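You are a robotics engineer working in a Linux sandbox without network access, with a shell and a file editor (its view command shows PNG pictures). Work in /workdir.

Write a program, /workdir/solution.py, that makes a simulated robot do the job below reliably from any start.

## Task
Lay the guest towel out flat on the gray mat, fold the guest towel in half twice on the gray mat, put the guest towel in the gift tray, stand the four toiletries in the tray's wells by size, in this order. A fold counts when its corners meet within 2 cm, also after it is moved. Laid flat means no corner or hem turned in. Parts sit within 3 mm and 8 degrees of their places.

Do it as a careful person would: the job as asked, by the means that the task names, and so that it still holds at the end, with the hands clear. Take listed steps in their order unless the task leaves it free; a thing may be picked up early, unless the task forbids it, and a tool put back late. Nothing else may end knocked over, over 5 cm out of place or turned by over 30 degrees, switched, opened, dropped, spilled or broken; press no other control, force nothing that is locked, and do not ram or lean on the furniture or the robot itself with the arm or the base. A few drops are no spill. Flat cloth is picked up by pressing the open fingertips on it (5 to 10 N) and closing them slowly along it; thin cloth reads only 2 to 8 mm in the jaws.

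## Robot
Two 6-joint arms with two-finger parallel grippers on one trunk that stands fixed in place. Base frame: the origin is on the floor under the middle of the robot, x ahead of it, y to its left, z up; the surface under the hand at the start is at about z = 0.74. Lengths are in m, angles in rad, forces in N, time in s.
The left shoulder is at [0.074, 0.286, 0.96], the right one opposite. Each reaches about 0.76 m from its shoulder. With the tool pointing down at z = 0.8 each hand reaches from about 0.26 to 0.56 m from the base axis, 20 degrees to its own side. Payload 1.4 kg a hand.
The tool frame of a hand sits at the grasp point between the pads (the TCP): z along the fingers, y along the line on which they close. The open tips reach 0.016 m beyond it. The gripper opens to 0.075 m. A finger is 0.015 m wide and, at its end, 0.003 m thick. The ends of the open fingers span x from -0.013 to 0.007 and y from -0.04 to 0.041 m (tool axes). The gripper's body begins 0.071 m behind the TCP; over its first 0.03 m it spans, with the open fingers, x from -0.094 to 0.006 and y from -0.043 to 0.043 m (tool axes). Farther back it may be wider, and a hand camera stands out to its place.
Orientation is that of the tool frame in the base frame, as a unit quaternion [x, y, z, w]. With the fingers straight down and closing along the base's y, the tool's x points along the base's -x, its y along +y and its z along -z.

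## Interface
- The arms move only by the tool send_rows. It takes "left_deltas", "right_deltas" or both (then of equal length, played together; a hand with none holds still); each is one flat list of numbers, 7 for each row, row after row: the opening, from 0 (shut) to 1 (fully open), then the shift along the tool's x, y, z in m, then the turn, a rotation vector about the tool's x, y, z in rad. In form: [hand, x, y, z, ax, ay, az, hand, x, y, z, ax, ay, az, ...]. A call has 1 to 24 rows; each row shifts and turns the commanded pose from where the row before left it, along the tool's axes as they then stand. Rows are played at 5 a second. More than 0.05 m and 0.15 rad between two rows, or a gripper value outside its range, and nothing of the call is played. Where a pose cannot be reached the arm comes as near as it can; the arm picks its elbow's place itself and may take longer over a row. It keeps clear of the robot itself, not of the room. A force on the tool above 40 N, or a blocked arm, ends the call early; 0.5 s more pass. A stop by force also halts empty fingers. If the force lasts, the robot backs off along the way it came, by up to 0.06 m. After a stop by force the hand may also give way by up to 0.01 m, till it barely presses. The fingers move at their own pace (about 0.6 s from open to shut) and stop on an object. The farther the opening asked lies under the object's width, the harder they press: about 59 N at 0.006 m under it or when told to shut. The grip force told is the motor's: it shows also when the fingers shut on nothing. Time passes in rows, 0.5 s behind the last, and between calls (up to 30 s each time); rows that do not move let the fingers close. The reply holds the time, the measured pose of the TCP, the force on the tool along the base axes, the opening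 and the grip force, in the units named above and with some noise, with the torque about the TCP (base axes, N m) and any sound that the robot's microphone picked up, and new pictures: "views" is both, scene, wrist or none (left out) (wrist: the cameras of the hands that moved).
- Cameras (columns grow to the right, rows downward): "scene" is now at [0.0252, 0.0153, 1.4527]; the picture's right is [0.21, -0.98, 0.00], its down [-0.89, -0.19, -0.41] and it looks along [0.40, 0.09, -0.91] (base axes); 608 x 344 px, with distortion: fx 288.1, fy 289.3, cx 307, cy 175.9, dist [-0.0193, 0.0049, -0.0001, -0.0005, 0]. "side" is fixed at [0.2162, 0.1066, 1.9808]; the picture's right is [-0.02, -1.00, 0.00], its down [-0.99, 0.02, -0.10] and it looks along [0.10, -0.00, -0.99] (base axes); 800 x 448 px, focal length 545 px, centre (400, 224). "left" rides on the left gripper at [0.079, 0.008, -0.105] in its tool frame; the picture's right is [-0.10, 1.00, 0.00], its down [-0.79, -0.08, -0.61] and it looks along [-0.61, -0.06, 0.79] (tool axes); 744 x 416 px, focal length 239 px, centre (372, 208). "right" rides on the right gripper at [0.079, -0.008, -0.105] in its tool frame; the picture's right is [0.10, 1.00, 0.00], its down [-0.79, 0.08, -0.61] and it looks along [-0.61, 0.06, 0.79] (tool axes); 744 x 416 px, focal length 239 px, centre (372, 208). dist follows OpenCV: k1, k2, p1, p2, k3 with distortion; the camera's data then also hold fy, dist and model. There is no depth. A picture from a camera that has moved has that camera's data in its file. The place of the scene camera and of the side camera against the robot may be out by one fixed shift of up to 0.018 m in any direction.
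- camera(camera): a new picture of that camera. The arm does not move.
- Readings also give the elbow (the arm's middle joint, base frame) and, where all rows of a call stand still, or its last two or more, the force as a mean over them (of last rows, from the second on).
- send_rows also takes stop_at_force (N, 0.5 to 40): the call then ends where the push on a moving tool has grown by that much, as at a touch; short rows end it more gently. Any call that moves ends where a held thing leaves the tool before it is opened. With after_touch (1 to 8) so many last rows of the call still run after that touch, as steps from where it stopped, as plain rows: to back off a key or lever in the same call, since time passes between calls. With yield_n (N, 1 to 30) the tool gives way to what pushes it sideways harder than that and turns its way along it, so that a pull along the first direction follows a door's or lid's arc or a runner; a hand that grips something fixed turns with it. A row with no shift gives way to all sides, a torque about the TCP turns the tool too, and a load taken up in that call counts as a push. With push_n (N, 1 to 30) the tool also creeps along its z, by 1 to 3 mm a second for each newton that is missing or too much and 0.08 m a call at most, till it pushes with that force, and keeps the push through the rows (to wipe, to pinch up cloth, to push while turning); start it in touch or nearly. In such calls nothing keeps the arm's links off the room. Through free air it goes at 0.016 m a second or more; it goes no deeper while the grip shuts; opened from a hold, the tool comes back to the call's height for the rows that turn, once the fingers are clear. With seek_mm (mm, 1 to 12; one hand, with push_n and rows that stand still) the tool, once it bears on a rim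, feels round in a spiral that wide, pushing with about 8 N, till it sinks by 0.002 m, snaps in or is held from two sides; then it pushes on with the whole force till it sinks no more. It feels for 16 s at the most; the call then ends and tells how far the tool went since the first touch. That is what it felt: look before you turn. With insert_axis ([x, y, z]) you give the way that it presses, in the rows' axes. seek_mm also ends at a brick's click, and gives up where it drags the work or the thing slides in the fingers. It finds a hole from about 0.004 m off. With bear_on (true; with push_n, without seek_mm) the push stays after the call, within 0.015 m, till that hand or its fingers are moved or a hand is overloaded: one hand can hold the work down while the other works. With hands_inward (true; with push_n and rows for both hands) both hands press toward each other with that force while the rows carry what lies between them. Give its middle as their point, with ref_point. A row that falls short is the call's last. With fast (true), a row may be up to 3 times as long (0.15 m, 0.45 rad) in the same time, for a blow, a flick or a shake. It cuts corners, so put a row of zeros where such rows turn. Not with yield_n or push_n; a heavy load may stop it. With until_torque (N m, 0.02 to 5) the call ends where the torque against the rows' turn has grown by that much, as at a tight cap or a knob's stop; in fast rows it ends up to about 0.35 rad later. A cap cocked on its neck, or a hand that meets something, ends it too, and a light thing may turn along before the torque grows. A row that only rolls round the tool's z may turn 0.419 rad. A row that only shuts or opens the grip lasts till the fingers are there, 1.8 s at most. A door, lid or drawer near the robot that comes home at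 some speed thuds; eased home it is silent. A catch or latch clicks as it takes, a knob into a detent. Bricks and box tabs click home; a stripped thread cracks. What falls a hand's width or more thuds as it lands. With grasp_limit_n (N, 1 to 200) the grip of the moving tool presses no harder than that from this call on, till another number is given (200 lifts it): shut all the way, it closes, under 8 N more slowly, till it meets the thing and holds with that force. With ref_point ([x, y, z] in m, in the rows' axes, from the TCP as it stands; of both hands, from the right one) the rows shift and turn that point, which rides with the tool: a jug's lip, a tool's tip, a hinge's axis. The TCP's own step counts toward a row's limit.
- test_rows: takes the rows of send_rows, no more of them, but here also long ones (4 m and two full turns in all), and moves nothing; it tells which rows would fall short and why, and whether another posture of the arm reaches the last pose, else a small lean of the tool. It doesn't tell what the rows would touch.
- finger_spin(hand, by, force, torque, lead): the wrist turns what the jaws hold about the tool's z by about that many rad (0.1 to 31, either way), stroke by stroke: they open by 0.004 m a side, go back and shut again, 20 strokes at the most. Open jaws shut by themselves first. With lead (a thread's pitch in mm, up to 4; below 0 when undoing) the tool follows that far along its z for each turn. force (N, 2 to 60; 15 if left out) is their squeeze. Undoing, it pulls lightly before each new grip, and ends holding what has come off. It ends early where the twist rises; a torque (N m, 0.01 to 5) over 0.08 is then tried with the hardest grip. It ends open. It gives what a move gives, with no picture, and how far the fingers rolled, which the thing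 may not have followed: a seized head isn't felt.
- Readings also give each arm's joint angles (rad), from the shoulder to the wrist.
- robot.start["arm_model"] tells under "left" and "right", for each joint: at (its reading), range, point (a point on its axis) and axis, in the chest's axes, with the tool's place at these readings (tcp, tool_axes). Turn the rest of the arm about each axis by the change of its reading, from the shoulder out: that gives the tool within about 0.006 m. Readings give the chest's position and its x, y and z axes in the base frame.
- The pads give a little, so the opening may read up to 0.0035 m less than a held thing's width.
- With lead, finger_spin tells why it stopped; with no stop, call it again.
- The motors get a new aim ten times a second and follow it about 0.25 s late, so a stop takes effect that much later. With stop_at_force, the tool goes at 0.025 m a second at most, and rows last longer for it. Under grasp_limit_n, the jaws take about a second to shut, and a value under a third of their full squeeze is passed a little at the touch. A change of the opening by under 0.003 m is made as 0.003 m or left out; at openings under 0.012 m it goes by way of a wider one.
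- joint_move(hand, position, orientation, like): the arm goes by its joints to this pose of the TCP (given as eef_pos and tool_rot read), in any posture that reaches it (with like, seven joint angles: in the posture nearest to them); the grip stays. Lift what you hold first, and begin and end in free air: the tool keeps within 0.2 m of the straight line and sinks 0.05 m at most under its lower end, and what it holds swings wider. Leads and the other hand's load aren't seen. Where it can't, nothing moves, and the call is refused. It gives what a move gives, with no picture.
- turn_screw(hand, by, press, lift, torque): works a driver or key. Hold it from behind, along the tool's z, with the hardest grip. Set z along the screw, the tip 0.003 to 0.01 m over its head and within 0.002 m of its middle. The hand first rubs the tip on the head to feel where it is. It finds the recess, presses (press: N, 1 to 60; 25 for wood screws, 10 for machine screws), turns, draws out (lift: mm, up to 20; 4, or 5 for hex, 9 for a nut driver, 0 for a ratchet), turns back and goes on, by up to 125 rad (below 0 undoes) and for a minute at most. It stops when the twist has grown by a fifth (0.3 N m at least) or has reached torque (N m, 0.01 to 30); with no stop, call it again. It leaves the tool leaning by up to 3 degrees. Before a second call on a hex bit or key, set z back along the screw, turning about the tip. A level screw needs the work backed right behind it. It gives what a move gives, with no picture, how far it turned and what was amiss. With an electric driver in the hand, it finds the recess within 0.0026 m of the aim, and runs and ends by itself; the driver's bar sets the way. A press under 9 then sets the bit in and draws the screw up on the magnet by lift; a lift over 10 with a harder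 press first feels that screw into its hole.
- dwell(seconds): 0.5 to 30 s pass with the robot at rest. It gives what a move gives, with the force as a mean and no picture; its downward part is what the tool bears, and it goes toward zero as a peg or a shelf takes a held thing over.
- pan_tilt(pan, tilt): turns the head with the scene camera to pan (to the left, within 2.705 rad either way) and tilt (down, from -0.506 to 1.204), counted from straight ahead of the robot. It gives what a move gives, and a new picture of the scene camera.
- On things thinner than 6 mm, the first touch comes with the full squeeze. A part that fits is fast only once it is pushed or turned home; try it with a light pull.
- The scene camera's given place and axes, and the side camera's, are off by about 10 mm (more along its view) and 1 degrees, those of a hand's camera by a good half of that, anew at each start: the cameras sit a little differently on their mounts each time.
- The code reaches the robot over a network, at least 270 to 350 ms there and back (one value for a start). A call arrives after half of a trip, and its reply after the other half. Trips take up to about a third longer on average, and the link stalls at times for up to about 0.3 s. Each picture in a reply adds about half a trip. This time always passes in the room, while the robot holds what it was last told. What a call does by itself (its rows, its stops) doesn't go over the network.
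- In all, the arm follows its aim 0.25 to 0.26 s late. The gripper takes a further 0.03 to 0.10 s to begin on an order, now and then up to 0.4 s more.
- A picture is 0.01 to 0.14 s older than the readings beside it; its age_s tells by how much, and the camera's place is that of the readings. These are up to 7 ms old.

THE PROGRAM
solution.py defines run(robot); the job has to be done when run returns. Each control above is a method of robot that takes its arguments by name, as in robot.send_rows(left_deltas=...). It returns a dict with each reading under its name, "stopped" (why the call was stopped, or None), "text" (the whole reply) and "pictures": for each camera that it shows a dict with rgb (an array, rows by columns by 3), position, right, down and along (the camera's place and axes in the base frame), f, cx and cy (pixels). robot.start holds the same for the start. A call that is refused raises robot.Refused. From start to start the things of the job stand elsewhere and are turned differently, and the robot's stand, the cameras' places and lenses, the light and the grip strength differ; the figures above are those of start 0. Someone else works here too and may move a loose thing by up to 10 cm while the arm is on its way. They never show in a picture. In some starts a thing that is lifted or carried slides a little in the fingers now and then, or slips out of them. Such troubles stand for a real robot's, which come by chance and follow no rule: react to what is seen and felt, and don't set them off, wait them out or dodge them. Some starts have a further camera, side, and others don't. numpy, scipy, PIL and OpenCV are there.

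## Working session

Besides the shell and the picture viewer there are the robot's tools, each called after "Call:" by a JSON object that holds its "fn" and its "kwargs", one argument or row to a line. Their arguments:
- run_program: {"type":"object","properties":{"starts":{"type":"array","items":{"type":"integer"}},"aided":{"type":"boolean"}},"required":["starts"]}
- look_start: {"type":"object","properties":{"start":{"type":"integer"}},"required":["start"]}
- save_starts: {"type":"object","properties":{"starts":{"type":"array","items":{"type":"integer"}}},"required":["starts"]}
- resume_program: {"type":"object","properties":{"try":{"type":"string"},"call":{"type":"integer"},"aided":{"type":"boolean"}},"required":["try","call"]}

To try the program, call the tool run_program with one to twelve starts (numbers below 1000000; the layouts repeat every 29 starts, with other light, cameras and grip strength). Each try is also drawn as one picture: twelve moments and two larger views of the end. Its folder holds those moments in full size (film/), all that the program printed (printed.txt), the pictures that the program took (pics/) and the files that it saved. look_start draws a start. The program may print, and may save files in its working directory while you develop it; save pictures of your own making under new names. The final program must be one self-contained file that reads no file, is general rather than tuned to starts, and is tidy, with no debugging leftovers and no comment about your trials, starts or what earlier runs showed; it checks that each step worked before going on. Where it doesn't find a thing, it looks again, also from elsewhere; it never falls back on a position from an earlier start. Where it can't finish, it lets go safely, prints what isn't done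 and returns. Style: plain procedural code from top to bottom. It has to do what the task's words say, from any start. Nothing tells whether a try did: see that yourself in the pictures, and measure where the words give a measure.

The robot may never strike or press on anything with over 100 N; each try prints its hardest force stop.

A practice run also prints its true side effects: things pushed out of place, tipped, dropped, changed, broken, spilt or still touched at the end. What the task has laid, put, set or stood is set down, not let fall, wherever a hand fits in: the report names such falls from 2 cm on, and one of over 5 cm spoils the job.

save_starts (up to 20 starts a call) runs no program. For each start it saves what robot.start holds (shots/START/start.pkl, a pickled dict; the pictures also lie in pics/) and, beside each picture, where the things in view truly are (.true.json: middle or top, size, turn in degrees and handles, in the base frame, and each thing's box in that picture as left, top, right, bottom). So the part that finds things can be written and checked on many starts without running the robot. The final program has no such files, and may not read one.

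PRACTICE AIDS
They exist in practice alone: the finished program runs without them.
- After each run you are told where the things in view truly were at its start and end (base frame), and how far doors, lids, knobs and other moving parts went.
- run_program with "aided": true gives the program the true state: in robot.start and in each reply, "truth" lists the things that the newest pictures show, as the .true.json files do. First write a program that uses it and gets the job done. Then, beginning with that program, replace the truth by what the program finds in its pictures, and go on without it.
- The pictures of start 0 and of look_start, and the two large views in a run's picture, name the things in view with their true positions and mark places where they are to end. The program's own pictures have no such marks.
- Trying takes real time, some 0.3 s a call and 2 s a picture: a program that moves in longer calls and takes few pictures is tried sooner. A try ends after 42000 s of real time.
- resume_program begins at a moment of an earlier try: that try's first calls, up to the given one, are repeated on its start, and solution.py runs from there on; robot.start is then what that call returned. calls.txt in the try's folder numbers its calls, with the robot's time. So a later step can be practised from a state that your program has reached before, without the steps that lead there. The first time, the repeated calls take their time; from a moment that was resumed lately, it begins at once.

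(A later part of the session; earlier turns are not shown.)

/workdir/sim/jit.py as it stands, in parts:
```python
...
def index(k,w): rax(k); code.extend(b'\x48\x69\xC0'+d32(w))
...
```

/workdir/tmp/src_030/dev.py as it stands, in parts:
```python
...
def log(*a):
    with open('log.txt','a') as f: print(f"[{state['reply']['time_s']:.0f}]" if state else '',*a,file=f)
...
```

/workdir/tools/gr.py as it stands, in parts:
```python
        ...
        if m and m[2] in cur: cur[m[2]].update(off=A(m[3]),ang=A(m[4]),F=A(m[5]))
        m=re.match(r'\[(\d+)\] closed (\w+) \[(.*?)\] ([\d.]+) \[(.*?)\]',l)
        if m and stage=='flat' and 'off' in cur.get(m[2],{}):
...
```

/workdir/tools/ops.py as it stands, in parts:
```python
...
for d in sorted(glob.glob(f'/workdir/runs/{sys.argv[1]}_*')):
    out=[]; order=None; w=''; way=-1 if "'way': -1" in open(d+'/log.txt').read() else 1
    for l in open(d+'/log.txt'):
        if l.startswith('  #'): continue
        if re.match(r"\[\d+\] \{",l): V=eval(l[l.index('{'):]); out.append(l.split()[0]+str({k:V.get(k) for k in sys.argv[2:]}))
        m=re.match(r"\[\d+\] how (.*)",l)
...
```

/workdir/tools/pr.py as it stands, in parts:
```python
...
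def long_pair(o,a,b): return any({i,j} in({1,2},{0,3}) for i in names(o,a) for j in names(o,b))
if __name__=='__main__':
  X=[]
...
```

View /workdir/tmp/m.png

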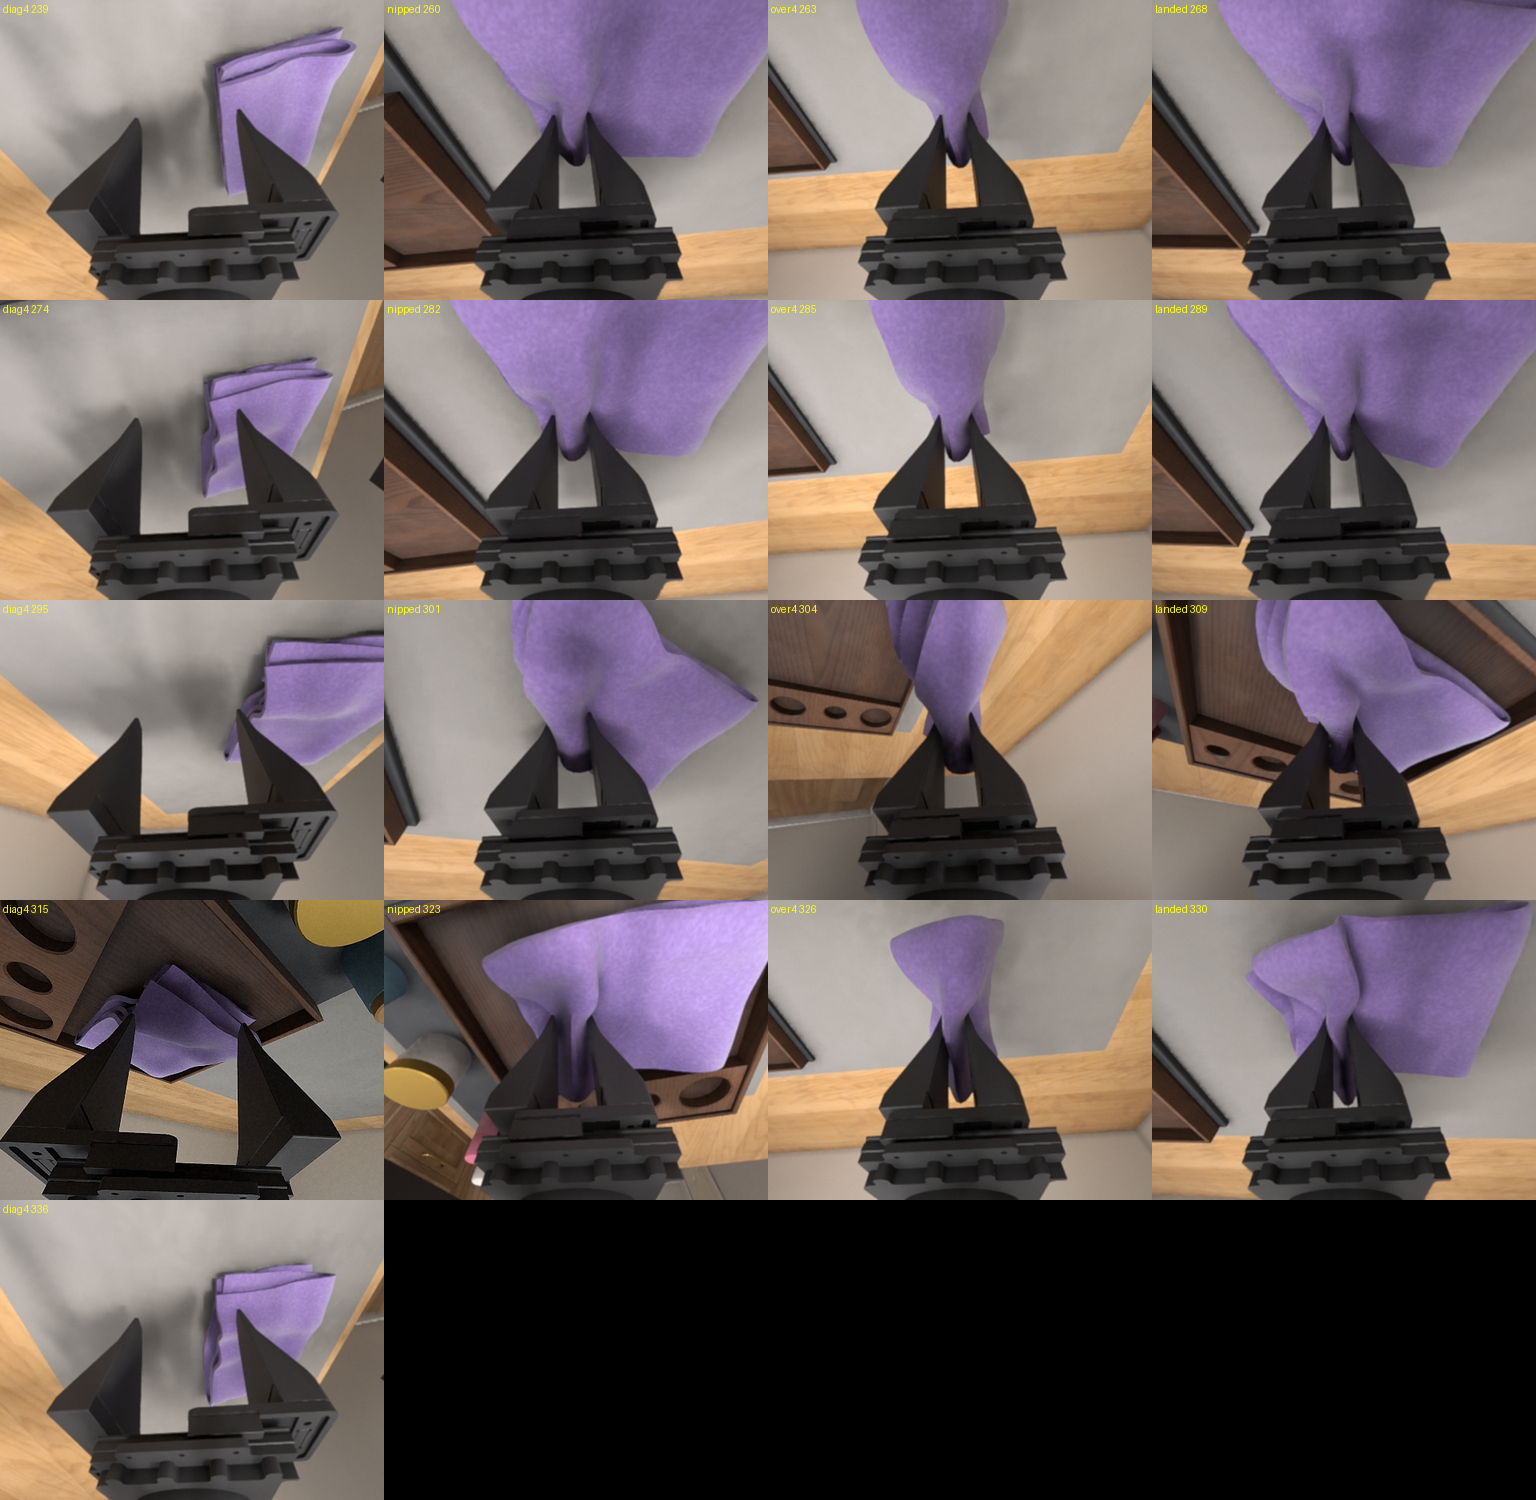

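```bash
cd /workdir; cat > tools/f1.py <<'E'
# f1.py RUNS : per hand: grip width, across/along error after fold 1, and what was seen
import sys,re,glob,numpy as np
rows=[]
for run in sys.argv[1:]:
  for d in sorted(glob.glob(f'/workdir/runs/{run}_*')):
    on=False
    for l in open(d+'/log.txt'):
        if l.startswith('  #'): continue
        if 'FLAT' in l: on=True; w={}; hov=[]; far={}; flat=look; sets={}; nV=None
        m=re.match(r'\[(\d+)\] (\w+) TOWEL (\[\[.*?\]\])',l)
        if m and m[2]=='look': look=np.array(eval(m[3]))*100
        if not on: continue
        if re.match(r"\[\d+\] \{",l): nV=eval(l[l.index('{'):])
        k=re.match(r'\[(\d+)\] closed (\w+) \[(.*?)\] ([\d.]+)',l)
        if k: w[k[2]]=1000*float(k[4])
        k=re.match(r'\[(\d+)\] far (\w+) \[(.*?)\] (None|\[.*?\])',l)
        if k: far[k[2]]=(np.array(k[3].split(),float)*100, None if k[4]=='None' else np.array(k[4][1:-1].split(),float)*100)
        k=re.match(r'\[(\d+)\] set (\w+) \[(.*?)\] \[(.*?)\] \[(.*?)\]',l)
        if k: sets[k[2]]=[np.array(x.split(),float) for x in k.groups()[2:]]
        if m and m[2]=='hover': hov.append(np.array(eval(m[3]))*100)
        if m and m[2]=='fold1':
            on=False; c=np.array(eval(m[3]))*100
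            o=np.argsort(flat[:,0]); near,farc=o[:2],o[2:]
            for hand,s in (('left',1),('right',-1)):
                i=near[np.argmax(s*flat[near,1])]; j=farc[np.argmax(s*flat[farc,1])]
                H=hov[-1]; seen=far[hand][1]; e=c[i]-c[j]
                rows.append((d[-13:],m[1],hand,w[hand],e[0],e[1]*s,e[2],*(c[j]-H[j])[:2],*(H[i]-H[j]),*((seen-H[j,:2]) if seen is not None else (9,9)),c[i,0]-H[i,0],*sets[hand][2][1:],*(100*sets[hand][0][[0,2]])))
if __name__=='__main__':
    for hand in ('left','right'):
        print(hand,'w | err x, out, z | lower moved x y | held rel lower x y z | seen err x y | held moved x | tilt lean | poise x z')
        for r in sorted([r for r in rows if r[2]==hand],key=lambda r:r[4]):
            print('%s %4s %.1f | %+.1f %+.1f %.1f | %+.1f %+.1f | %+.1f %+.1f %.1f | %+.1f %+.1f | %+.1f | %.2f %.2f | %+.1f %+.1f'%(r[0],r[1],*r[3:]))
E
python3 tools/f1.py 029 030
```

```text
left w | err x, out, z | lower moved x y | held rel lower x y z | seen err x y | held moved x | tilt lean | poise x z
029_start2271  448 4.7 | -1.5 -0.1 1.4 | -0.4 +0.4 | -3.8 -0.9 3.0 | +9.0 +9.0 | +1.9 | -0.35 0.00 | -0.0 +0.0
030_start2611  593 2.6 | -1.3 -0.7 1.6 | +0.2 -0.2 | -4.3 -0.8 3.4 | +9.0 +9.0 | +3.2 | 0.00 0.00 | +0.1 +0.1
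030_start2578  825 3.1 | -0.8 -0.1 1.2 | +1.3 +0.4 | -4.1 -0.8 2.9 | +9.0 +9.0 | +4.6 | 0.00 0.00 | +0.2 +0.0
030_start2611  241 4.6 | -0.5 -0.5 1.9 | +0.4 +0.6 | -3.9 -0.6 3.1 | +9.0 +9.0 | +3.8 | 0.00 0.00 | -0.1 +0.1
030_start2764  734 4.7 | -0.4 +0.2 1.5 | +0.2 +0.4 | -3.4 -0.5 3.5 | +9.0 +9.0 | +3.2 | 0.00 0.00 | +0.0 +0.1
029_start2365  206 3.3 | -0.4 -0.8 1.7 | +0.0 +0.1 | -4.0 -1.1 3.4 | +9.0 +9.0 | +3.6 | 0.00 0.00 | -0.1 +0.0
029_start2334  676 4.8 | -0.3 -0.7 0.6 | +0.7 +0.4 | -3.8 -0.9 4.0 | +9.0 +9.0 | +4.2 | 0.00 0.00 | +0.0 +0.0
030_start2546  837 4.8 | -0.3 -0.7 0.6 | +0.6 +0.0 | -3.8 -0.6 4.2 | +9.0 +9.0 | +4.1 | 0.00 0.00 | +0.1 +0.0
029_start2426  204 4.6 | -0.2 -0.4 1.0 | +0.1 +0.9 | -3.7 -0.1 3.1 | +9.0 +9.0 | +3.6 | 0.00 0.00 | +0.0 +0.1
030_start2608  568 2.7 | -0.2 -0.1 0.6 | +1.0 +0.4 | -4.0 -0.9 5.0 | +9.0 +9.0 | +4.8 | 0.00 0.00 | +0.2 +0.1
030_start2651  373 3.3 | -0.2 -0.7 0.6 | +0.3 +1.0 | -4.1 -0.1 5.4 | +9.0 +9.0 | +4.2 | 0.00 0.00 | -0.1 +0.1
029_start2149  210 3.6 | -0.1 -0.7 1.3 | +0.8 +1.4 | -4.3 -1.0 3.3 | -0.2 +0.1 | +5.0 | 0.00 0.00 | -0.8 +0.2
030_start2514  204 4.7 | -0.1 -0.3 1.5 | +1.5 +1.1 | -3.7 -1.0 3.1 | +9.0 +9.0 | +5.1 | 0.00 0.00 | -0.1 +0.1
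030_start2611  984 4.0 | -0.1 -0.2 1.1 | +1.6 +2.2 | -3.7 -0.4 3.0 | +9.0 +9.0 | +5.2 | 0.00 0.00 | -0.1 +0.2
029_start2119  206 6.4 | +0.0 -0.5 1.4 | +0.3 +1.2 | -3.4 -1.1 3.3 | +9.0 +9.0 | +3.7 | 0.00 0.00 | +0.1 +0.0
029_start2241  209 4.8 | +0.0 -0.3 0.8 | -0.3 +0.7 | -4.0 -1.3 5.5 | +9.0 +9.0 | +3.7 | 0.00 0.00 | +0.2 +0.2
030_start2440  577 4.3 | +0.0 -0.4 1.0 | +0.1 +1.6 | -3.6 -0.7 3.4 | +9.0 +9.0 | +3.7 | 0.00 0.00 | +0.0 +0.1
029_start2088  213 4.6 | +0.2 -0.5 0.9 | +0.3 -0.1 | -3.5 -0.2 3.8 | +0.3 +0.0 | +4.0 | 0.00 0.00 | +0.0 -0.1
030_start2681  203 2.8 | +0.2 -0.4 0.9 | +0.3 +0.2 | -3.6 -0.7 4.8 | +9.0 +9.0 | +4.1 | 0.00 0.00 | +0.1 -0.0
030_start2764  256 5.7 | +0.2 -0.9 1.3 | +1.0 +0.6 | -3.8 -1.6 3.4 | +9.0 +9.0 | +5.0 | 0.00 0.00 | -0.1 +0.1
030_start2578  288 3.4 | +0.2 -1.1 1.4 | +0.2 +0.4 | -3.2 -1.5 3.2 | +9.0 +9.0 | +3.6 | 0.00 0.00 | +0.1 +0.1
030_start2546  533 8.5 | +0.4 -1.7 1.0 | +0.3 +1.0 | -3.5 -0.3 4.1 | +9.0 +9.0 | +4.2 | 0.00 0.00 | -0.0 +0.1
029_start2180  752 3.2 | +0.5 -0.8 1.1 | +0.0 +1.2 | -4.0 -1.1 3.2 | +9.0 +9.0 | +4.5 | 0.00 0.00 | -0.0 -0.1
029_start2302  206 2.9 | +0.6 -0.1 1.2 | +0.1 +0.1 | -3.7 -0.8 3.1 | +9.0 +9.0 | +4.4 | 0.00 0.00 | +0.1 +0.0
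030_start2608  214 4.3 | +0.9 -0.7 1.2 | -0.4 +1.1 | -3.4 -0.8 3.0 | +9.0 +9.0 | +3.9 | 0.00 0.00 | +0.1 +0.2
030_start2681  657 5.3 | +1.0 -1.2 0.3 | +0.3 +0.2 | -3.4 -0.3 4.5 | +9.0 +9.0 | +4.7 | 0.00 0.00 | -0.0 +0.1
029_start2211  176 3.5 | +1.2 -1.4 1.1 | +0.0 +0.4 | -3.9 -1.3 3.5 | +9.0 +9.0 | +5.1 | 0.00 0.00 | +0.1 +0.1
030_start2514  548 3.1 | +1.7 -1.1 0.2 | +0.9 +0.6 | -3.4 -1.2 4.2 | +9.0 +9.0 | +6.0 | 0.00 0.00 | +0.0 +0.1
030_start2719  258 3.5 | +1.8 -1.2 1.2 | -0.3 +0.4 | -3.5 -2.0 3.3 | +9.0 +9.0 | +5.0 | 0.00 0.00 | +0.1 +0.0
030_start2471  463 3.1 | +2.5 -0.3 0.5 | +1.4 +0.0 | -4.0 -1.6 3.1 | +9.0 +9.0 | +7.9 | 0.00 0.00 | -0.1 -0.1
030_start2750  280 3.6 | +3.0 -0.9 0.5 | +2.4 +1.2 | -3.3 -1.7 3.0 | +9.0 +9.0 | +8.7 | 0.00 0.00 | +0.1 +0.1
right w | err x, out, z | lower moved x y | held rel lower x y z | seen err x y | held moved x | tilt lean | poise x z
029_start2334  676 6.0 | -1.2 +0.5 0.8 | +0.2 +0.2 | -3.7 -0.2 4.7 | -0.3 -0.9 | +2.7 | 0.40 0.00 | +0.1 +0.1
030_start2546  533 5.1 | -1.0 +0.9 1.6 | -0.3 +0.8 | -3.7 -0.1 3.5 | -0.8 -1.0 | +2.4 | 0.30 0.00 | +0.1 +0.1
030_start2546  837 3.7 | -1.0 +0.4 1.6 | +0.1 +0.1 | -3.8 +0.6 3.8 | -0.6 -0.9 | +2.9 | 0.25 0.00 | -0.1 +0.1
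030_start2764  256 4.9 | -1.0 +0.5 1.0 | -0.4 +0.3 | -3.5 -0.7 4.6 | -0.2 -0.4 | +2.1 | 0.15 0.00 | +0.2 +0.0
030_start2578  288 5.1 | -0.8 +1.0 0.7 | +1.0 +0.7 | -3.9 -0.9 4.6 | -0.6 -0.9 | +4.1 | 0.35 0.00 | -0.0 -0.1
030_start2681  657 2.8 | -0.8 +0.8 1.4 | -0.1 +0.1 | -3.8 +0.1 3.3 | -0.6 -0.8 | +2.9 | 0.20 0.00 | +0.0 -0.1
029_start2426  204 4.5 | -0.6 +0.1 0.9 | +0.1 +0.8 | -3.5 +0.1 3.9 | -0.7 -0.9 | +3.0 | 0.40 0.00 | +0.2 +0.2
030_start2514  548 2.7 | -0.6 +0.7 1.1 | -0.1 +0.5 | -3.8 -0.8 5.0 | -0.1 -0.8 | +3.1 | 0.35 0.00 | -0.3 -0.1
030_start2608  214 4.1 | -0.4 +0.7 1.0 | +0.1 +1.1 | -3.7 -0.4 3.8 | -0.7 -1.1 | +3.4 | 0.45 0.00 | +0.0 +0.2
030_start2651  373 4.4 | -0.4 +0.3 0.5 | -0.1 +0.9 | -3.8 +0.6 6.0 | +0.2 -0.3 | +3.3 | 0.45 0.00 | +0.0 +0.2
029_start2088  213 4.2 | -0.3 +0.8 0.4 | +0.5 +0.4 | -3.2 -0.2 4.2 | +0.1 -0.5 | +3.4 | 0.15 0.00 | +0.1 +0.1
029_start2271  448 4.7 | -0.3 -0.4 0.8 | +0.0 +0.2 | -3.3 -0.2 4.2 | +0.1 -0.3 | +3.0 | 0.05 0.00 | -0.1 -0.2
029_start2302  206 3.4 | -0.3 +0.1 0.6 | +0.5 +0.4 | -3.7 +0.4 4.4 | -0.7 -1.4 | +3.9 | 0.30 0.20 | +0.3 +0.2
029_start2211  176 4.7 | -0.2 +0.4 0.6 | +0.0 +0.7 | -3.4 +0.3 4.4 | -0.5 -1.1 | +3.2 | 0.10 0.00 | +0.0 -0.0
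030_start2578  825 4.4 | -0.2 -0.0 0.6 | +0.3 +0.7 | -3.7 -0.6 4.7 | -0.4 -0.8 | +3.8 | 0.40 0.00 | +0.0 +0.1
030_start2611  593 2.6 | -0.2 -0.3 0.6 | +0.2 +0.2 | -3.6 +1.1 5.4 | -0.3 +1.1 | +3.6 | 0.45 0.00 | -0.1 +0.0
030_start2681  203 5.9 | -0.2 +0.4 0.6 | +0.5 +0.4 | -3.7 -0.4 4.4 | -0.5 -0.9 | +4.0 | 0.35 0.00 | +0.1 -0.2
030_start2608  568 4.5 | -0.1 -0.0 0.6 | +0.3 +0.4 | -3.4 -0.3 4.5 | -0.6 -1.0 | +3.6 | 0.45 0.00 | +0.2 +0.1
029_start2119  206 3.6 | -0.1 -0.0 1.2 | +0.2 +1.0 | -3.6 +0.1 3.5 | -0.2 -0.6 | +3.7 | 0.35 0.00 | +0.1 -0.0
030_start2611  241 5.0 | +0.1 -0.0 1.0 | +0.3 +0.7 | -3.7 -0.3 4.4 | -0.5 -0.8 | +4.1 | 0.45 0.00 | -0.1 +0.0
029_start2365  206 3.6 | +0.1 +0.2 1.1 | +0.1 +0.4 | -3.3 +0.6 3.9 | -0.1 -0.4 | +3.5 | 0.10 0.00 | +0.2 -0.1
029_start2241  209 4.8 | +0.2 -0.0 0.6 | +0.2 +0.8 | -3.6 +0.3 4.3 | -0.2 -0.9 | +4.0 | 0.45 0.00 | +0.1 +0.4
030_start2764  734 7.0 | +0.2 -0.2 0.5 | +0.8 +0.7 | -3.8 +0.4 4.1 | -0.2 -0.1 | +4.8 | 0.10 0.20 | +0.2 -0.1
029_start2180  752 3.8 | +0.3 -0.3 0.7 | -0.2 +1.1 | -3.4 -0.8 5.2 | +0.1 -0.6 | +3.5 | 0.40 0.00 | +0.2 +0.2
030_start2719  258 2.7 | +0.4 +0.2 0.9 | -0.2 +0.3 | -3.4 -0.4 3.9 | -0.5 -0.9 | +3.6 | 0.20 0.00 | +0.0 +0.2
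029_start2149  210 5.6 | +0.5 -0.4 0.4 | -0.3 +1.4 | -3.7 -0.5 5.2 | -0.5 -1.2 | +3.9 | 0.25 0.20 | +0.1 +0.2
030_start2471  463 4.2 | +0.5 +0.1 0.5 | +0.5 +0.6 | -3.7 -0.2 4.7 | -0.1 -0.8 | +4.7 | 0.20 0.20 | +0.1 +0.1
030_start2750  280 4.8 | +1.0 +0.7 1.0 | +0.4 +1.8 | -3.3 -0.3 5.1 | -0.4 -1.5 | +4.7 | 0.60 0.00 | +0.3 +0.5
030_start2514  204 3.5 | +1.1 -0.3 1.0 | -0.5 +1.0 | -3.5 +0.3 3.5 | -0.2 -0.9 | +4.1 | 0.25 0.20 | -0.0 -0.2
030_start2440  577 5.0 | +1.6 -0.2 0.8 | -0.2 +1.3 | -3.4 +0.2 3.9 | -0.4 -1.5 | +4.8 | 0.45 0.00 | +0.4 +0.1
030_start2611  984 3.6 | +1.6 -0.2 0.8 | -0.2 +1.8 | -3.2 +0.0 4.3 | -0.6 -1.1 | +4.6 | 0.45 0.00 | +0.4 +0.1
```

```bash
cd /workdir; python3 tools/f1.py 027 028 | cut -c1-125; grep -c opened runs/02[5-9]*/log.txt | awk -F: '{s[substr($1,6,3)]+=$2} END{for(k in s)print k,s[k]}'; grep -hE "^\[[0-9]+\] \{|FLAT" runs/030_*/log.txt | grep -A1 FLAT | grep -o "^\[[0-9]*\]\|'pre': {[^}]*}" | paste - - - | head -30
```

```text
left w | err x, out, z | lower moved x y | held rel lower x y z | seen err x y | held moved x | tilt lean | poise x z
027_start1581  256 6.6 | -1.1 -0.3 1.1 | +2.5 +1.6 | -3.5 -0.2 3.7 | +0.5 +0.7 | +4.9 | 0.00 0.00 | +0.2 +0.0
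028_start1968  232 3.8 | -0.9 +0.3 1.3 | +0.8 +1.4 | -4.2 -0.6 3.3 | -0.0 +0.4 | +4.1 | 0.00 0.00 | -0.5 +0.0
027_start1633  316 4.7 | -0.6 -0.4 1.2 | +0.6 +0.4 | -4.2 -1.1 3.2 | +0.5 +0.2 | +4.2 | 0.00 0.00 | -0.5 +0.0
028_start1866  223 3.8 | -0.6 -1.2 2.3 | +0.4 +1.1 | -3.6 -1.3 3.1 | +9.0 +9.0 | +3.4 | 0.00 0.00 | +0.1 +0.1
028_start2061  298 5.5 | -0.4 +0.3 0.7 | -0.4 +1.0 | -3.7 -0.2 3.0 | +9.0 +9.0 | +2.9 | 0.00 0.00 | +0.0 -0.0
027_start1728  325 3.6 | -0.3 -0.8 0.7 | +0.6 +0.4 | -4.1 -0.8 5.6 | +9.0 +9.0 | +4.4 | 0.00 0.00 | -0.0 -0.0
027_start1559  171 6.0 | -0.1 -0.3 1.5 | +0.0 +0.1 | -3.6 -0.8 3.3 | +9.0 +9.0 | +3.5 | 0.00 0.00 | -0.1 +0.1
028_start1926  195 4.0 | -0.1 -0.4 1.6 | +0.6 +0.3 | -3.2 -0.5 3.4 | +9.0 +9.0 | +3.7 | 0.00 0.00 | +0.1 +0.2
027_start1695  222 3.0 | +0.1 -0.5 1.4 | +1.1 +0.3 | -3.3 -0.9 3.7 | +9.0 +9.0 | +4.5 | 0.00 0.00 | +0.0 +0.2
027_start1529  224 2.7 | +0.3 +0.0 0.5 | +0.8 +0.3 | -3.2 -0.1 3.8 | +9.0 +9.0 | +4.3 | 0.00 0.00 | +0.1 +0.0
028_start1819  230 3.5 | +0.3 -0.7 1.5 | +1.3 +1.0 | -3.5 -1.0 3.5 | +9.0 +9.0 | +5.1 | 0.00 0.00 | -0.1 +0.2
027_start1482  209 3.0 | +0.4 -0.6 1.2 | +0.2 +0.7 | -3.9 -0.4 3.0 | -0.1 -0.1 | +4.5 | 0.00 0.00 | -0.4 +0.1
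028_start1743  228 4.4 | +0.4 -0.4 1.2 | +0.0 +0.4 | -3.3 -0.5 2.9 | +9.0 +9.0 | +3.7 | 0.00 0.00 | +0.2 +0.1
027_start1392  326 3.0 | +0.5 -1.2 0.7 | +0.0 +0.7 | -3.4 -0.6 5.0 | +9.0 +9.0 | +3.9 | 0.00 0.00 | +0.1 +0.2
028_start1886  188 3.2 | +0.6 -0.7 1.3 | +0.5 +1.0 | -2.9 -1.1 3.2 | +9.0 +9.0 | +4.0 | 0.00 0.00 | -0.0 +0.1
028_start1791  209 5.2 | +0.8 -0.3 1.2 | -0.4 +0.3 | -3.3 -0.6 3.1 | +9.0 +9.0 | +3.7 | 0.00 0.00 | +0.1 +0.0
028_start2000  218 3.6 | +0.8 -0.8 1.2 | -0.1 +0.8 | -3.3 -1.2 2.8 | +9.0 +9.0 | +4.0 | 0.00 0.00 | +0.1 -0.0
028_start2048  208 3.4 | +0.8 -0.7 1.3 | +0.4 +0.3 | -3.1 -1.5 2.9 | +9.0 +9.0 | +4.3 | 0.00 0.00 | +0.1 -0.1
027_start1663  223 2.6 | +0.9 -0.6 1.3 | +0.1 +0.3 | -3.7 -1.0 3.1 | +9.0 +9.0 | +4.7 | 0.00 0.00 | +0.1 +0.2
027_start1433  238 4.8 | +0.9 -0.7 1.4 | +0.1 +0.2 | -3.4 -1.5 3.4 | +9.0 +9.0 | +4.4 | 0.00 0.00 | +0.0 +0.2
027_start1596  236 3.5 | +0.9 -0.8 1.4 | +0.4 +0.6 | -2.8 -1.1 3.3 | +9.0 +9.0 | +4.1 | 0.00 0.00 | +0.0 +0.1
028_start2016  355 3.8 | +0.9 -1.0 1.1 | +3.9 +2.2 | -3.8 -0.6 2.7 | +9.0 +9.0 | +8.6 | 0.00 0.00 | -0.2 +0.0
right w | err x, out, z | lower moved x y | held rel lower x y z | seen err x y | held moved x | tilt lean | poise x z
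027_start1581  256 6.6 | -1.6 +0.6 1.1 | -0.1 +1.8 | -3.7 -1.0 4.2 | -0.1 -2.2 | +2.0 | 0.70 0.20 | +0.2 +0.2
027_start1633  316 7.0 | -1.3 -0.0 1.1 | -0.5 +0.4 | -3.9 -0.9 4.0 | -0.1 -0.5 | +2.1 | 0.20 0.00 | +0.1 +0.2
027_start1392  326 4.1 | -1.0 +0.9 0.1 | +0.1 +0.5 | -3.6 -0.7 4.3 | +0.1 -0.5 | +2.7 | 0.00 0.00 | +0.1 +0.4
028_start2000  218 7.4 | -0.9 +0.2 1.0 | -0.4 +1.0 | -3.8 -0.8 4.5 | -0.4 -1.2 | +2.5 | 0.65 0.00 | +0.2 +0.2
028_start2061  298 2.5 | -0.7 -0.7 1.1 | +0.4 +1.0 | -3.2 +0.9 4.8 | +0.0 -0.3 | +2.9 | 0.30 0.20 | +0.1 +0.1
027_start1728  325 3.1 | -0.6 +0.4 0.5 | -0.2 +0.4 | -4.0 +0.3 4.5 | -0.5 -0.7 | +3.2 | 0.30 0.00 | -0.0 +0.1
028_start1743  228 3.8 | -0.6 +0.1 0.7 | +0.5 +0.4 | -3.9 +0.0 3.7 | -0.6 -1.3 | +3.8 | 0.40 0.00 | -0.2 -0.2
027_start1663  223 4.2 | -0.5 +0.5 0.6 | +1.4 +0.9 | -3.7 +0.1 3.5 | -0.2 -0.9 | +4.6 | 0.65 0.20 | -0.0 +0.1
028_start1886  188 5.4 | -0.5 +0.5 1.0 | +0.1 +1.2 | -4.0 -0.1 5.2 | -0.6 -1.1 | +3.6 | 0.50 0.00 | +0.1 +0.0
028_start1926  195 4.9 | -0.4 +0.1 1.6 | +0.6 +0.4 | -3.5 +0.0 3.9 | -0.0 -0.3 | +3.7 | 0.45 0.00 | +0.4 +0.4
028_start1866  223 4.3 | -0.3 -0.0 0.6 | +0.2 +1.2 | -3.9 +0.0 4.0 | -0.8 -1.4 | +3.8 | 0.60 0.20 | -0.0 +0.1
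028_start1791  209 4.4 | -0.1 +0.2 0.7 | +0.3 +0.4 | -4.0 -0.7 4.8 | -0.8 -1.0 | +4.2 | 0.10 0.20 | -0.0 +0.0
027_start1433  238 4.8 | +0.0 +0.2 0.7 | +0.3 +0.2 | -3.6 -1.2 4.3 | +0.3 -0.8 | +3.9 | 0.40 0.20 | -0.0 -0.1
027_start1482  209 4.8 | +0.0 -0.1 0.9 | -0.1 +1.1 | -3.1 +0.6 3.7 | -0.4 -1.3 | +3.0 | 0.40 0.00 | +0.4 +0.1
027_start1559  171 3.8 | +0.0 +0.3 0.6 | +0.8 +0.4 | -4.1 -0.4 5.2 | -0.7 -0.6 | +4.9 | 0.10 0.20 | +0.2 +0.1
027_start1695  222 3.5 | +0.2 -0.2 0.6 | +0.2 +0.3 | -3.5 +0.8 4.2 | -0.7 -0.6 | +3.9 | 0.15 0.20 | +0.3 +0.0
027_start1529  224 2.6 | +0.3 -0.5 0.9 | +0.0 +0.4 | -3.3 -0.2 4.7 | +0.2 -0.8 | +3.6 | 0.65 0.00 | +0.2 +0.0
028_start1819  230 4.9 | +0.4 -0.0 1.2 | +0.0 +1.1 | -3.4 +0.4 3.9 | +0.1 -0.9 | +3.8 | 0.55 0.20 | -0.1 +0.0
028_start2048  208 6.2 | +0.6 +0.3 0.5 | +0.8 +0.5 | -4.3 -0.5 5.3 | -0.4 -1.2 | +5.7 | 0.65 0.45 | +0.1 +0.2
028_start1968  232 4.8 | +0.8 -1.2 0.5 | -0.4 +1.4 | -3.8 +0.1 5.7 | -0.1 -1.5 | +4.2 | 0.65 0.20 | -0.2 +0.3
027_start1596  236 4.8 | +1.1 +0.3 0.9 | +0.0 +0.4 | -3.3 -0.4 4.9 | -0.6 -1.0 | +4.4 | 0.50 0.00 | +0.3 +0.4
028_start2016  355 3.8 | +1.8 -0.1 0.6 | -1.1 +2.9 | -3.6 -0.1 4.4 | +0.3 -0.5 | +4.3 | 0.70 0.00 | +0.0 +0.0
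025 12
026 32
027 45
028 36
029 29
[525]	[525]	'pre': {'left': -0.0, 'right': -0.0}
[417]	[417]	'pre': {'left': -0.0, 'right': -0.0}
[154]	[154]	'pre': {'left': -0.0, 'right': -0.0}
[501]	[501]	'pre': {'left': -0.005, 'right': -0.005}
[483]	[483]	'pre': {'left': -0.005, 'right': -0.005}
[787]	[787]	'pre': {'left': -0.0, 'right': -0.0}
[239]	[239]	'pre': {'left': -0.005, 'right': -0.005}
[776]	[776]	'pre': {'left': -0.0, 'right': -0.0}
[161]	[161]	'pre': {'left': -0.005, 'right': -0.005}
[517]	[517]	'pre': {'left': -0.0, 'right': -0.0}
[189]	[189]	'pre': {'left': -0.0, 'right': -0.0}
[547]	[547]	'pre': {'left': -0.005, 'right': -0.005}
[933]	[933]	'pre': {'left': -0.0, 'right': -0.0}
[323]	[323]	'pre': {'left': -0.0, 'right': -0.0}
[157]	[157]	'pre': {'left': -0.0, 'right': -0.0}
[608]	[608]	'pre': {'left': -0.005, 'right': -0.005}
[1045]	[1045]	'pre': {'left': -0.0, 'right': -0.0}
[209]	[209]	'pre': {'left': -0.005, 'right': -0.005}
[230]	[230]	'pre': {'left': -0.005, 'right': -0.005}
[205]	[205]	'pre': {'left': -0.005, 'right': -0.005}
[685]	[685]	'pre': {'left': -0.0, 'right': -0.0}
```

```bash
cd /workdir; sed -n '/^\[230\] FLAT/,/fold1 TOWEL/p' runs/030_start2750/log.txt | cut -c1-260 | tail -32; cat src/g_towel.py
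```

```text
[252] closed left [ 0.0042 -0.0043  0.0017] 0.0036 [-1.3, 0.1, 8.7]
  #103 t=255.9 real=646 send_rows {'right_deltas': 14, 'left_deltas': 14, 'views': 'wrist'} l [0.3195, 0.5773, 0.8269] F[-6.7, -6.7, 0.6] w0.0028 g59.5 r [0.3185, 0.248, 0.838] F[3.7, 8.8, 0.2] w0.0048 g8.9   ['130_left.png', '130_right.png']
[256] far right [0.4101 0.227 ] [0.4076 0.2273] 0.0874797246655774 0.06810637350955728
[256] far left [0.4061 0.6076] [0.4089 0.611 ] 0.09159841847624581 0.0714104614418446
[256] hover TOWEL [[0.411, 0.607, 0.745], [0.319, 0.589, 0.81], [0.323, 0.237, 0.816], [0.414, 0.232, 0.743]] open 0.59 top 0.828 edges [0.114 0.352 0.117 0.375] diag [0.387 0.375]
  #104 t=258.2 real=653 send_rows {'right_deltas': 5, 'left_deltas': 5, 'views': 'wrist'} l [0.3385, 0.5757, 0.8005] F[-7.0, -8.7, 1.3] w0.0028 g59.0 r [0.336, 0.24, 0.8053] F[8.4, 14.4, -2.1] w0.0048 g8.5   ['131_left.png', '131_right.png']
[258] far right [0.4076 0.2273] [0.4096 0.2232] 0.07347414626104806 0.03556793732609698
[258] far left [0.4089 0.611 ] [0.4101 0.6128] 0.07413794808791685 0.04516176215129264
[258] hover TOWEL [[0.411, 0.607, 0.745], [0.338, 0.586, 0.783], [0.34, 0.23, 0.783], [0.414, 0.232, 0.743]] open 0.56 top 0.798 edges [0.085 0.356 0.084 0.375] diag [0.386 0.364]
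  #105 t=260.5 real=659 send_rows {'right_deltas': 5, 'left_deltas': 5, 'views': 'wrist'} l [0.361, 0.5755, 0.8132] F[8.2, 5.3, -1.6] w0.0028 g58.8 r [0.3631, 0.2394, 0.8252] F[-3.7, -0.8, -3.5] w0.0048 g8.1   ['133_left.png', '133_right.png']
[260] far right [0.4096 0.2232] [0.4116 0.2236] 0.04674601533357059 0.05466099521040424
[260] far left [0.4101 0.6128] [0.4127 0.6148] 0.05140368869892735 0.05839816365555828
[260] hover TOWEL [[0.411, 0.607, 0.745], [0.361, 0.585, 0.796], [0.367, 0.23, 0.803], [0.414, 0.232, 0.743]] open 0.5 top 0.815 edges [0.075 0.355 0.076 0.375] diag [0.384 0.361]
  #106 t=262.4 real=663 send_rows {'right_deltas': 3, 'left_deltas': 3} l [0.3648, 0.5738, 0.7856] F[7.0, 5.0, -2.7] w0.0028 g58.6 r [0.3698, 0.2367, 0.7986] F[7.9, 13.0, -3.4] w0.0046 g8.2   []
  #107 t=264.9 real=669 send_rows {'right_deltas': 8, 'left_deltas': 8, 'views': 'wrist'} l [0.3746, 0.5825, 0.7903] F[2.2, 0.1, 2.1] w0.0026 g59.0 r [0.3758, 0.2421, 0.815] F[2.5, 8.0, 0.2] w0.0046 g7.7   ['135_left.png', '135_right.png']
[265] far right [0.4116 0.2236] [0.4106 0.2209] 0.03122898038630514 0.04432889342743229
[265] far left [0.4127 0.6148] None 0.03345684171896376 0.036993484250986475
[265] hover TOWEL [[0.41, 0.607, 0.745], [0.378, 0.592, 0.775], [0.382, 0.234, 0.794], [0.414, 0.232, 0.743]] open 0.48 top 0.802 edges [0.046 0.359 0.06  0.375] diag [0.377 0.363]
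  #108 t=267.7 real=676 send_rows {'right_deltas': 8, 'left_deltas': 8, 'views': 'wrist'} l [0.3719, 0.5803, 0.7909] F[0.8, -1.8, 2.1] w0.0026 g58.7 r [0.3725, 0.2367, 0.8117] F[4.7, 10.3, -0.2] w0.0046 g8.0   ['136_left.png', '136_right.png']
[268] far right [0.4106 0.2209] [0.4111 0.2198] 0.03522220223084321 0.041434002455592145
[268] far left [0.4127 0.6148] None 0.03643062874265024 0.03745614631224192
[268] hover TOWEL [[0.41, 0.607, 0.745], [0.376, 0.589, 0.776], [0.378, 0.229, 0.791], [0.414, 0.232, 0.743]] open 0.49 top 0.797 edges [0.049 0.36  0.06  0.375] diag [0.382 0.361]
  #109 t=270.6 real=683 send_rows {'right_deltas': 8, 'left_deltas': 8, 'views': 'wrist'} l [0.3727, 0.5811, 0.7902] F[-0.6, -4.5, 3.1] w0.0026 g58.9 r [0.3748, 0.2356, 0.8142] F[-4.5, -0.1, 0.4] w0.0048 g8.2   ['137_left.png', '137_right.png']
[271] far right [0.4111 0.2198] [0.4101 0.2173] 0.031829885431300046 0.0439408260634544
[271] far left [0.4127 0.6148] None 0.035677679505124085 0.03673571340588666
[271] hover TOWEL [[0.41, 0.607, 0.745], [0.377, 0.59, 0.775], [0.381, 0.229, 0.794], [0.414, 0.232, 0.743]] open 0.48 top 0.798 edges [0.048 0.362 0.061 0.375] diag [0.382 0.361]
[271] set right [0.0031 0.0073 0.0052] [0.3709 0.2286] [-4.6937  0.6     0.    ]
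[271] set left [ 0.0006 -0.0038  0.0011] [0.3731 0.5921] [-4.6937  0.      0.    ]
  #110 t=276.7 real=701 send_rows {'right_deltas': 24, 'left_deltas': 24} l [0.4388, 0.6075, 0.8245] F[1.0, 1.9, -2.4] w0.0528 g0.1 r [0.4347, 0.219, 0.8452] F[0.9, 1.3, -3.2] w0.0536 g0.0   []
  #111 t=280.4 real=703 send_rows {'left_deltas': 14, 'right_deltas': 14, 'fast': True} l [0.0917, 0.5456, 0.9747] F[1.1, 5.7, 2.0] w0.0744 g0.1 r [0.2621, -0.4847, 0.9686] F[-0.8, 0.8, -2.1] w0.0748 g0.1   []
  #112 t=None real=704 camera {'camera': 'scene'}   ['141_scene.png']
[280] fold1 TOWEL [[0.434, 0.619, 0.743], [0.464, 0.61, 0.748], [0.428, 0.243, 0.753], [0.418, 0.25, 0.743]] open 0.53 top 0.767 edges [0.032 0.369 0.016 0.369] diag [0.376 0.363]

# ---------------------------------------------------------------- seeing the towel

LONG, SHORT, CLOTH_TOP = 0.376, 0.258, 0.745


def cloth(view):
    glare = (view["rgb"][..., 2] > 245) * (view["yellow"] < -0.04)
    return ramp(np.maximum(-view["yellow"], 2.6 * view["red"] * glare), 0.12, 0.22) * (view["red"] > -0.05) * ~view["hidden"]


def outline(view, centre, size, cell, z=CLOTH_TOP):
    """The rim of the largest patch of cloth around a place, anticlockwise, and which of its points are really seen."""
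    grid = plan_grid(cell, centre - size, centre + size)
    pixels = project(view, at(grid, z))
    mask = grown(grown(sample(cloth(view), pixels) > 0.5, 1), -1)
    rims = cv2.findContours(mask.astype(np.uint8), cv2.RETR_EXTERNAL, cv2.CHAIN_APPROX_NONE)[0]
    rim = max(rims, key=cv2.contourArea)[:, 0, ::-1] if rims else []
    if len(rim) * cell < 0.08:
        return None, None
    blind = sample(view["hidden"], pixels, 1.0) > 0
    blind[[0, -1]] = blind[:, [0, -1]] = True
    points, shown = grid[rim[:, 0], rim[:, 1]], ~grown(blind, 3)[rim[:, 0], rim[:, 1]]
    run = np.append(0, np.cumsum(length(np.roll(points, -1, 0) - points)))
    even = np.searchsorted(run, np.arange(0, run[-1], 0.002)) % len(points)
    points, shown = points[even], shown[even]
    return (points, shown) if area(points) > 0 else (points[::-1], shown[::-1])


def area(rim):
    return 0.5 * (left_of(rim) * np.roll(rim, -1, 0)).sum()


def tips(rim, shown):
    """The rim's pointed places: where, their angle, and which way the rim runs on from them and back."""
    span = min(16, len(rim) // 5)
    ahead, behind = unit(np.roll(rim, -span, 0) - rim), unit(np.roll(rim, span, 0) - rim)
    angle = np.arctan2((left_of(ahead) * behind).sum(1), (ahead * behind).sum(1)) % (2 * np.pi)
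    sharpest = (angle == ndimage.minimum_filter1d(angle, span, mode="wrap")) & (angle < 2.3) & shown
    found = []
    for k in np.nonzero(sharpest)[0]:
        around = np.roll(rim, span + 2 - k, 0)[:2 * span + 5]
        on, back = unit(around[-3:].mean(0) - around[span + 5:span + 8].mean(0)), unit(around[:3].mean(0) - around[span - 3:span].mean(0))
        nose = around[span - 3:span + 8]
        found.append(dict(at=nose[np.argmin(nose @ (on + back))], angle=angle[k], index=k, on=on, back=back))
    return found


def towel_outline(z=CLOTH_TOP):
    return outline(look("scene"), state["mat"][:2], 0.6, 0.002, z)


def drift(view, rim, spot, size, z=CLOTH_TOP):
    """How far a hand camera sees the cloth around a spot shifted from this rim; None where they don't match."""
    near, shown = outline(view, spot, size + 0.03, 0.0015, z)
    near = [] if near is None else near[shown & (length(near - spot) < size)]
    if len(near) < 15:
        return None
    tree, shift = cKDTree(np.vstack([rim, (rim + np.roll(rim, 1, 0)) / 2])), np.zeros(2)
    for cell, blur in ((0.003, 0.005), (0.0005, 0.003)):
        shifts = shift + plan_grid(cell, [-6 * cell] * 2, [6.5 * cell] * 2).reshape(-1, 2)
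        match = np.exp(-0.5 * (tree.query(near - shifts[:, None])[0] / blur) ** 2).mean(1)
        shift = shifts[np.argmax(match - (length(shifts) / 0.05) ** 2)]
    return shift if match.max() > 0.35 else None


def bow(rim, a, b):
    """How far the rim strays from the straight line between two of its points."""
    first, last = (np.argmin(length(rim - p)) for p in (a, b))
    between = np.roll(rim, -first, 0)[:(last - first) % len(rim) + 1]
    return np.abs((between - a) @ left_of(unit(b - a))).max()


def corners_of(rim):
    """Where the sides of a four-sided rim meet: near left, near right, far right, far left."""
    angle = wrap(np.radians(cv2.minAreaRect(rim.astype(np.float32))[2]), np.pi / 2)
    corners = []
    for k in np.argmax(rim @ ray(angle + np.pi * np.array([0.75, 1.25, 1.75, 0.25])).T, 0):
        around = np.roll(rim, -k, 0)
        sides = [cv2.fitLine(part.astype(np.float32), cv2.DIST_L2, 0, 1e-4, 1e-4)[:, 0] for part in (around[7:35], around[-34:-6])]
        normals = np.array([left_of(side[:2]) for side in sides])
        square = abs(np.linalg.det(normals)) > 0.7
        corners.append(np.linalg.solve(normals, [n @ side[2:] for n, side in zip(normals, sides)]) if square else rim[k])
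    return np.array(corners, float)


def unevenness(rim, shown, size):
    """How far the rim is from a rectangle of this size (ahead, sideways); 1 is the limit."""
    corners = corners_of(rim)
    after = np.roll(corners, -1, 0)
    sides = length(after - corners) - np.tile(size[::-1] - 0.007, 2)
    diagonals = length(corners[:2] - corners[2:]) - length(size - 0.007)
    cut = cKDTree(rim).query(corners)[0]
    bows = [bow(rim, a, b) for a, b in zip(corners, after)]
    return np.array([np.abs(sides).max() / 0.015, np.abs(diagonals).max() / 0.018, cut.max() / 0.0088, max(bows) / 0.016, 2.0 * (~shown).any()])


def corner_near(view, guess, ahead, outward, z):
    """Where a hand camera sees the corner that points ahead and outward, near a guess; None if it doesn't."""
    rim, shown = outline(view, guess, 0.09, 0.0015, z)
    if rim is None or not shown.any():
        return None
    a, b = ((rim[shown] - guess) @ np.column_stack([ahead, outward])).T
    tip = np.argmax(a + 0.6 * b)
    hem = a[(np.abs(b - b[tip] + 0.025) < 0.017) & (np.abs(a - a[tip]) < 0.012)]
    side = b[(np.abs(a - a[tip] + 0.017) < 0.01) & (np.abs(b - b[tip]) < 0.01)]
    return guess + ahead * np.median(hem) + outward * np.median(side) if min(len(hem), len(side)) > 3 else None


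def edge_near(view, guess, ahead, outward, z):
    """Like corner_near, for a corner that is hidden: by the hem that runs up to it."""
    rim, shown = outline(view, guess - outward * 0.04, 0.09, 0.0015, z)
    a, b = ((rim[shown] - guess) @ np.column_stack([ahead, outward])).T if rim is not None else np.zeros((2, 0))
    on = (np.abs(a) < 0.035) & (np.abs(b + 0.047) < 0.035)
    if on.sum() < 12:
        return None
    a, b = a[on], b[on]
    slope = ((a - a.mean()) * (b - b.mean())).sum() / (((b - b.mean()) ** 2).sum() + 0.002)
    return guess + ahead * np.median(a - slope * b)


def packet_pose(rim, expected):
    """The middle and heading of a four-sided rim, the heading nearest to an expected one, and half its length and width."""
    angle = expected + wrap(np.radians(cv2.minAreaRect(rim.astype(np.float32))[2]) - expected, np.pi / 2)
    low, high = np.percentile(in_frame(rim, np.array([0.0, 0.0, angle])), [2, 98], axis=0)
    return np.append(from_frame((low + high) / 2, np.array([0.0, 0.0, angle])), angle), (high - low) / 2
```

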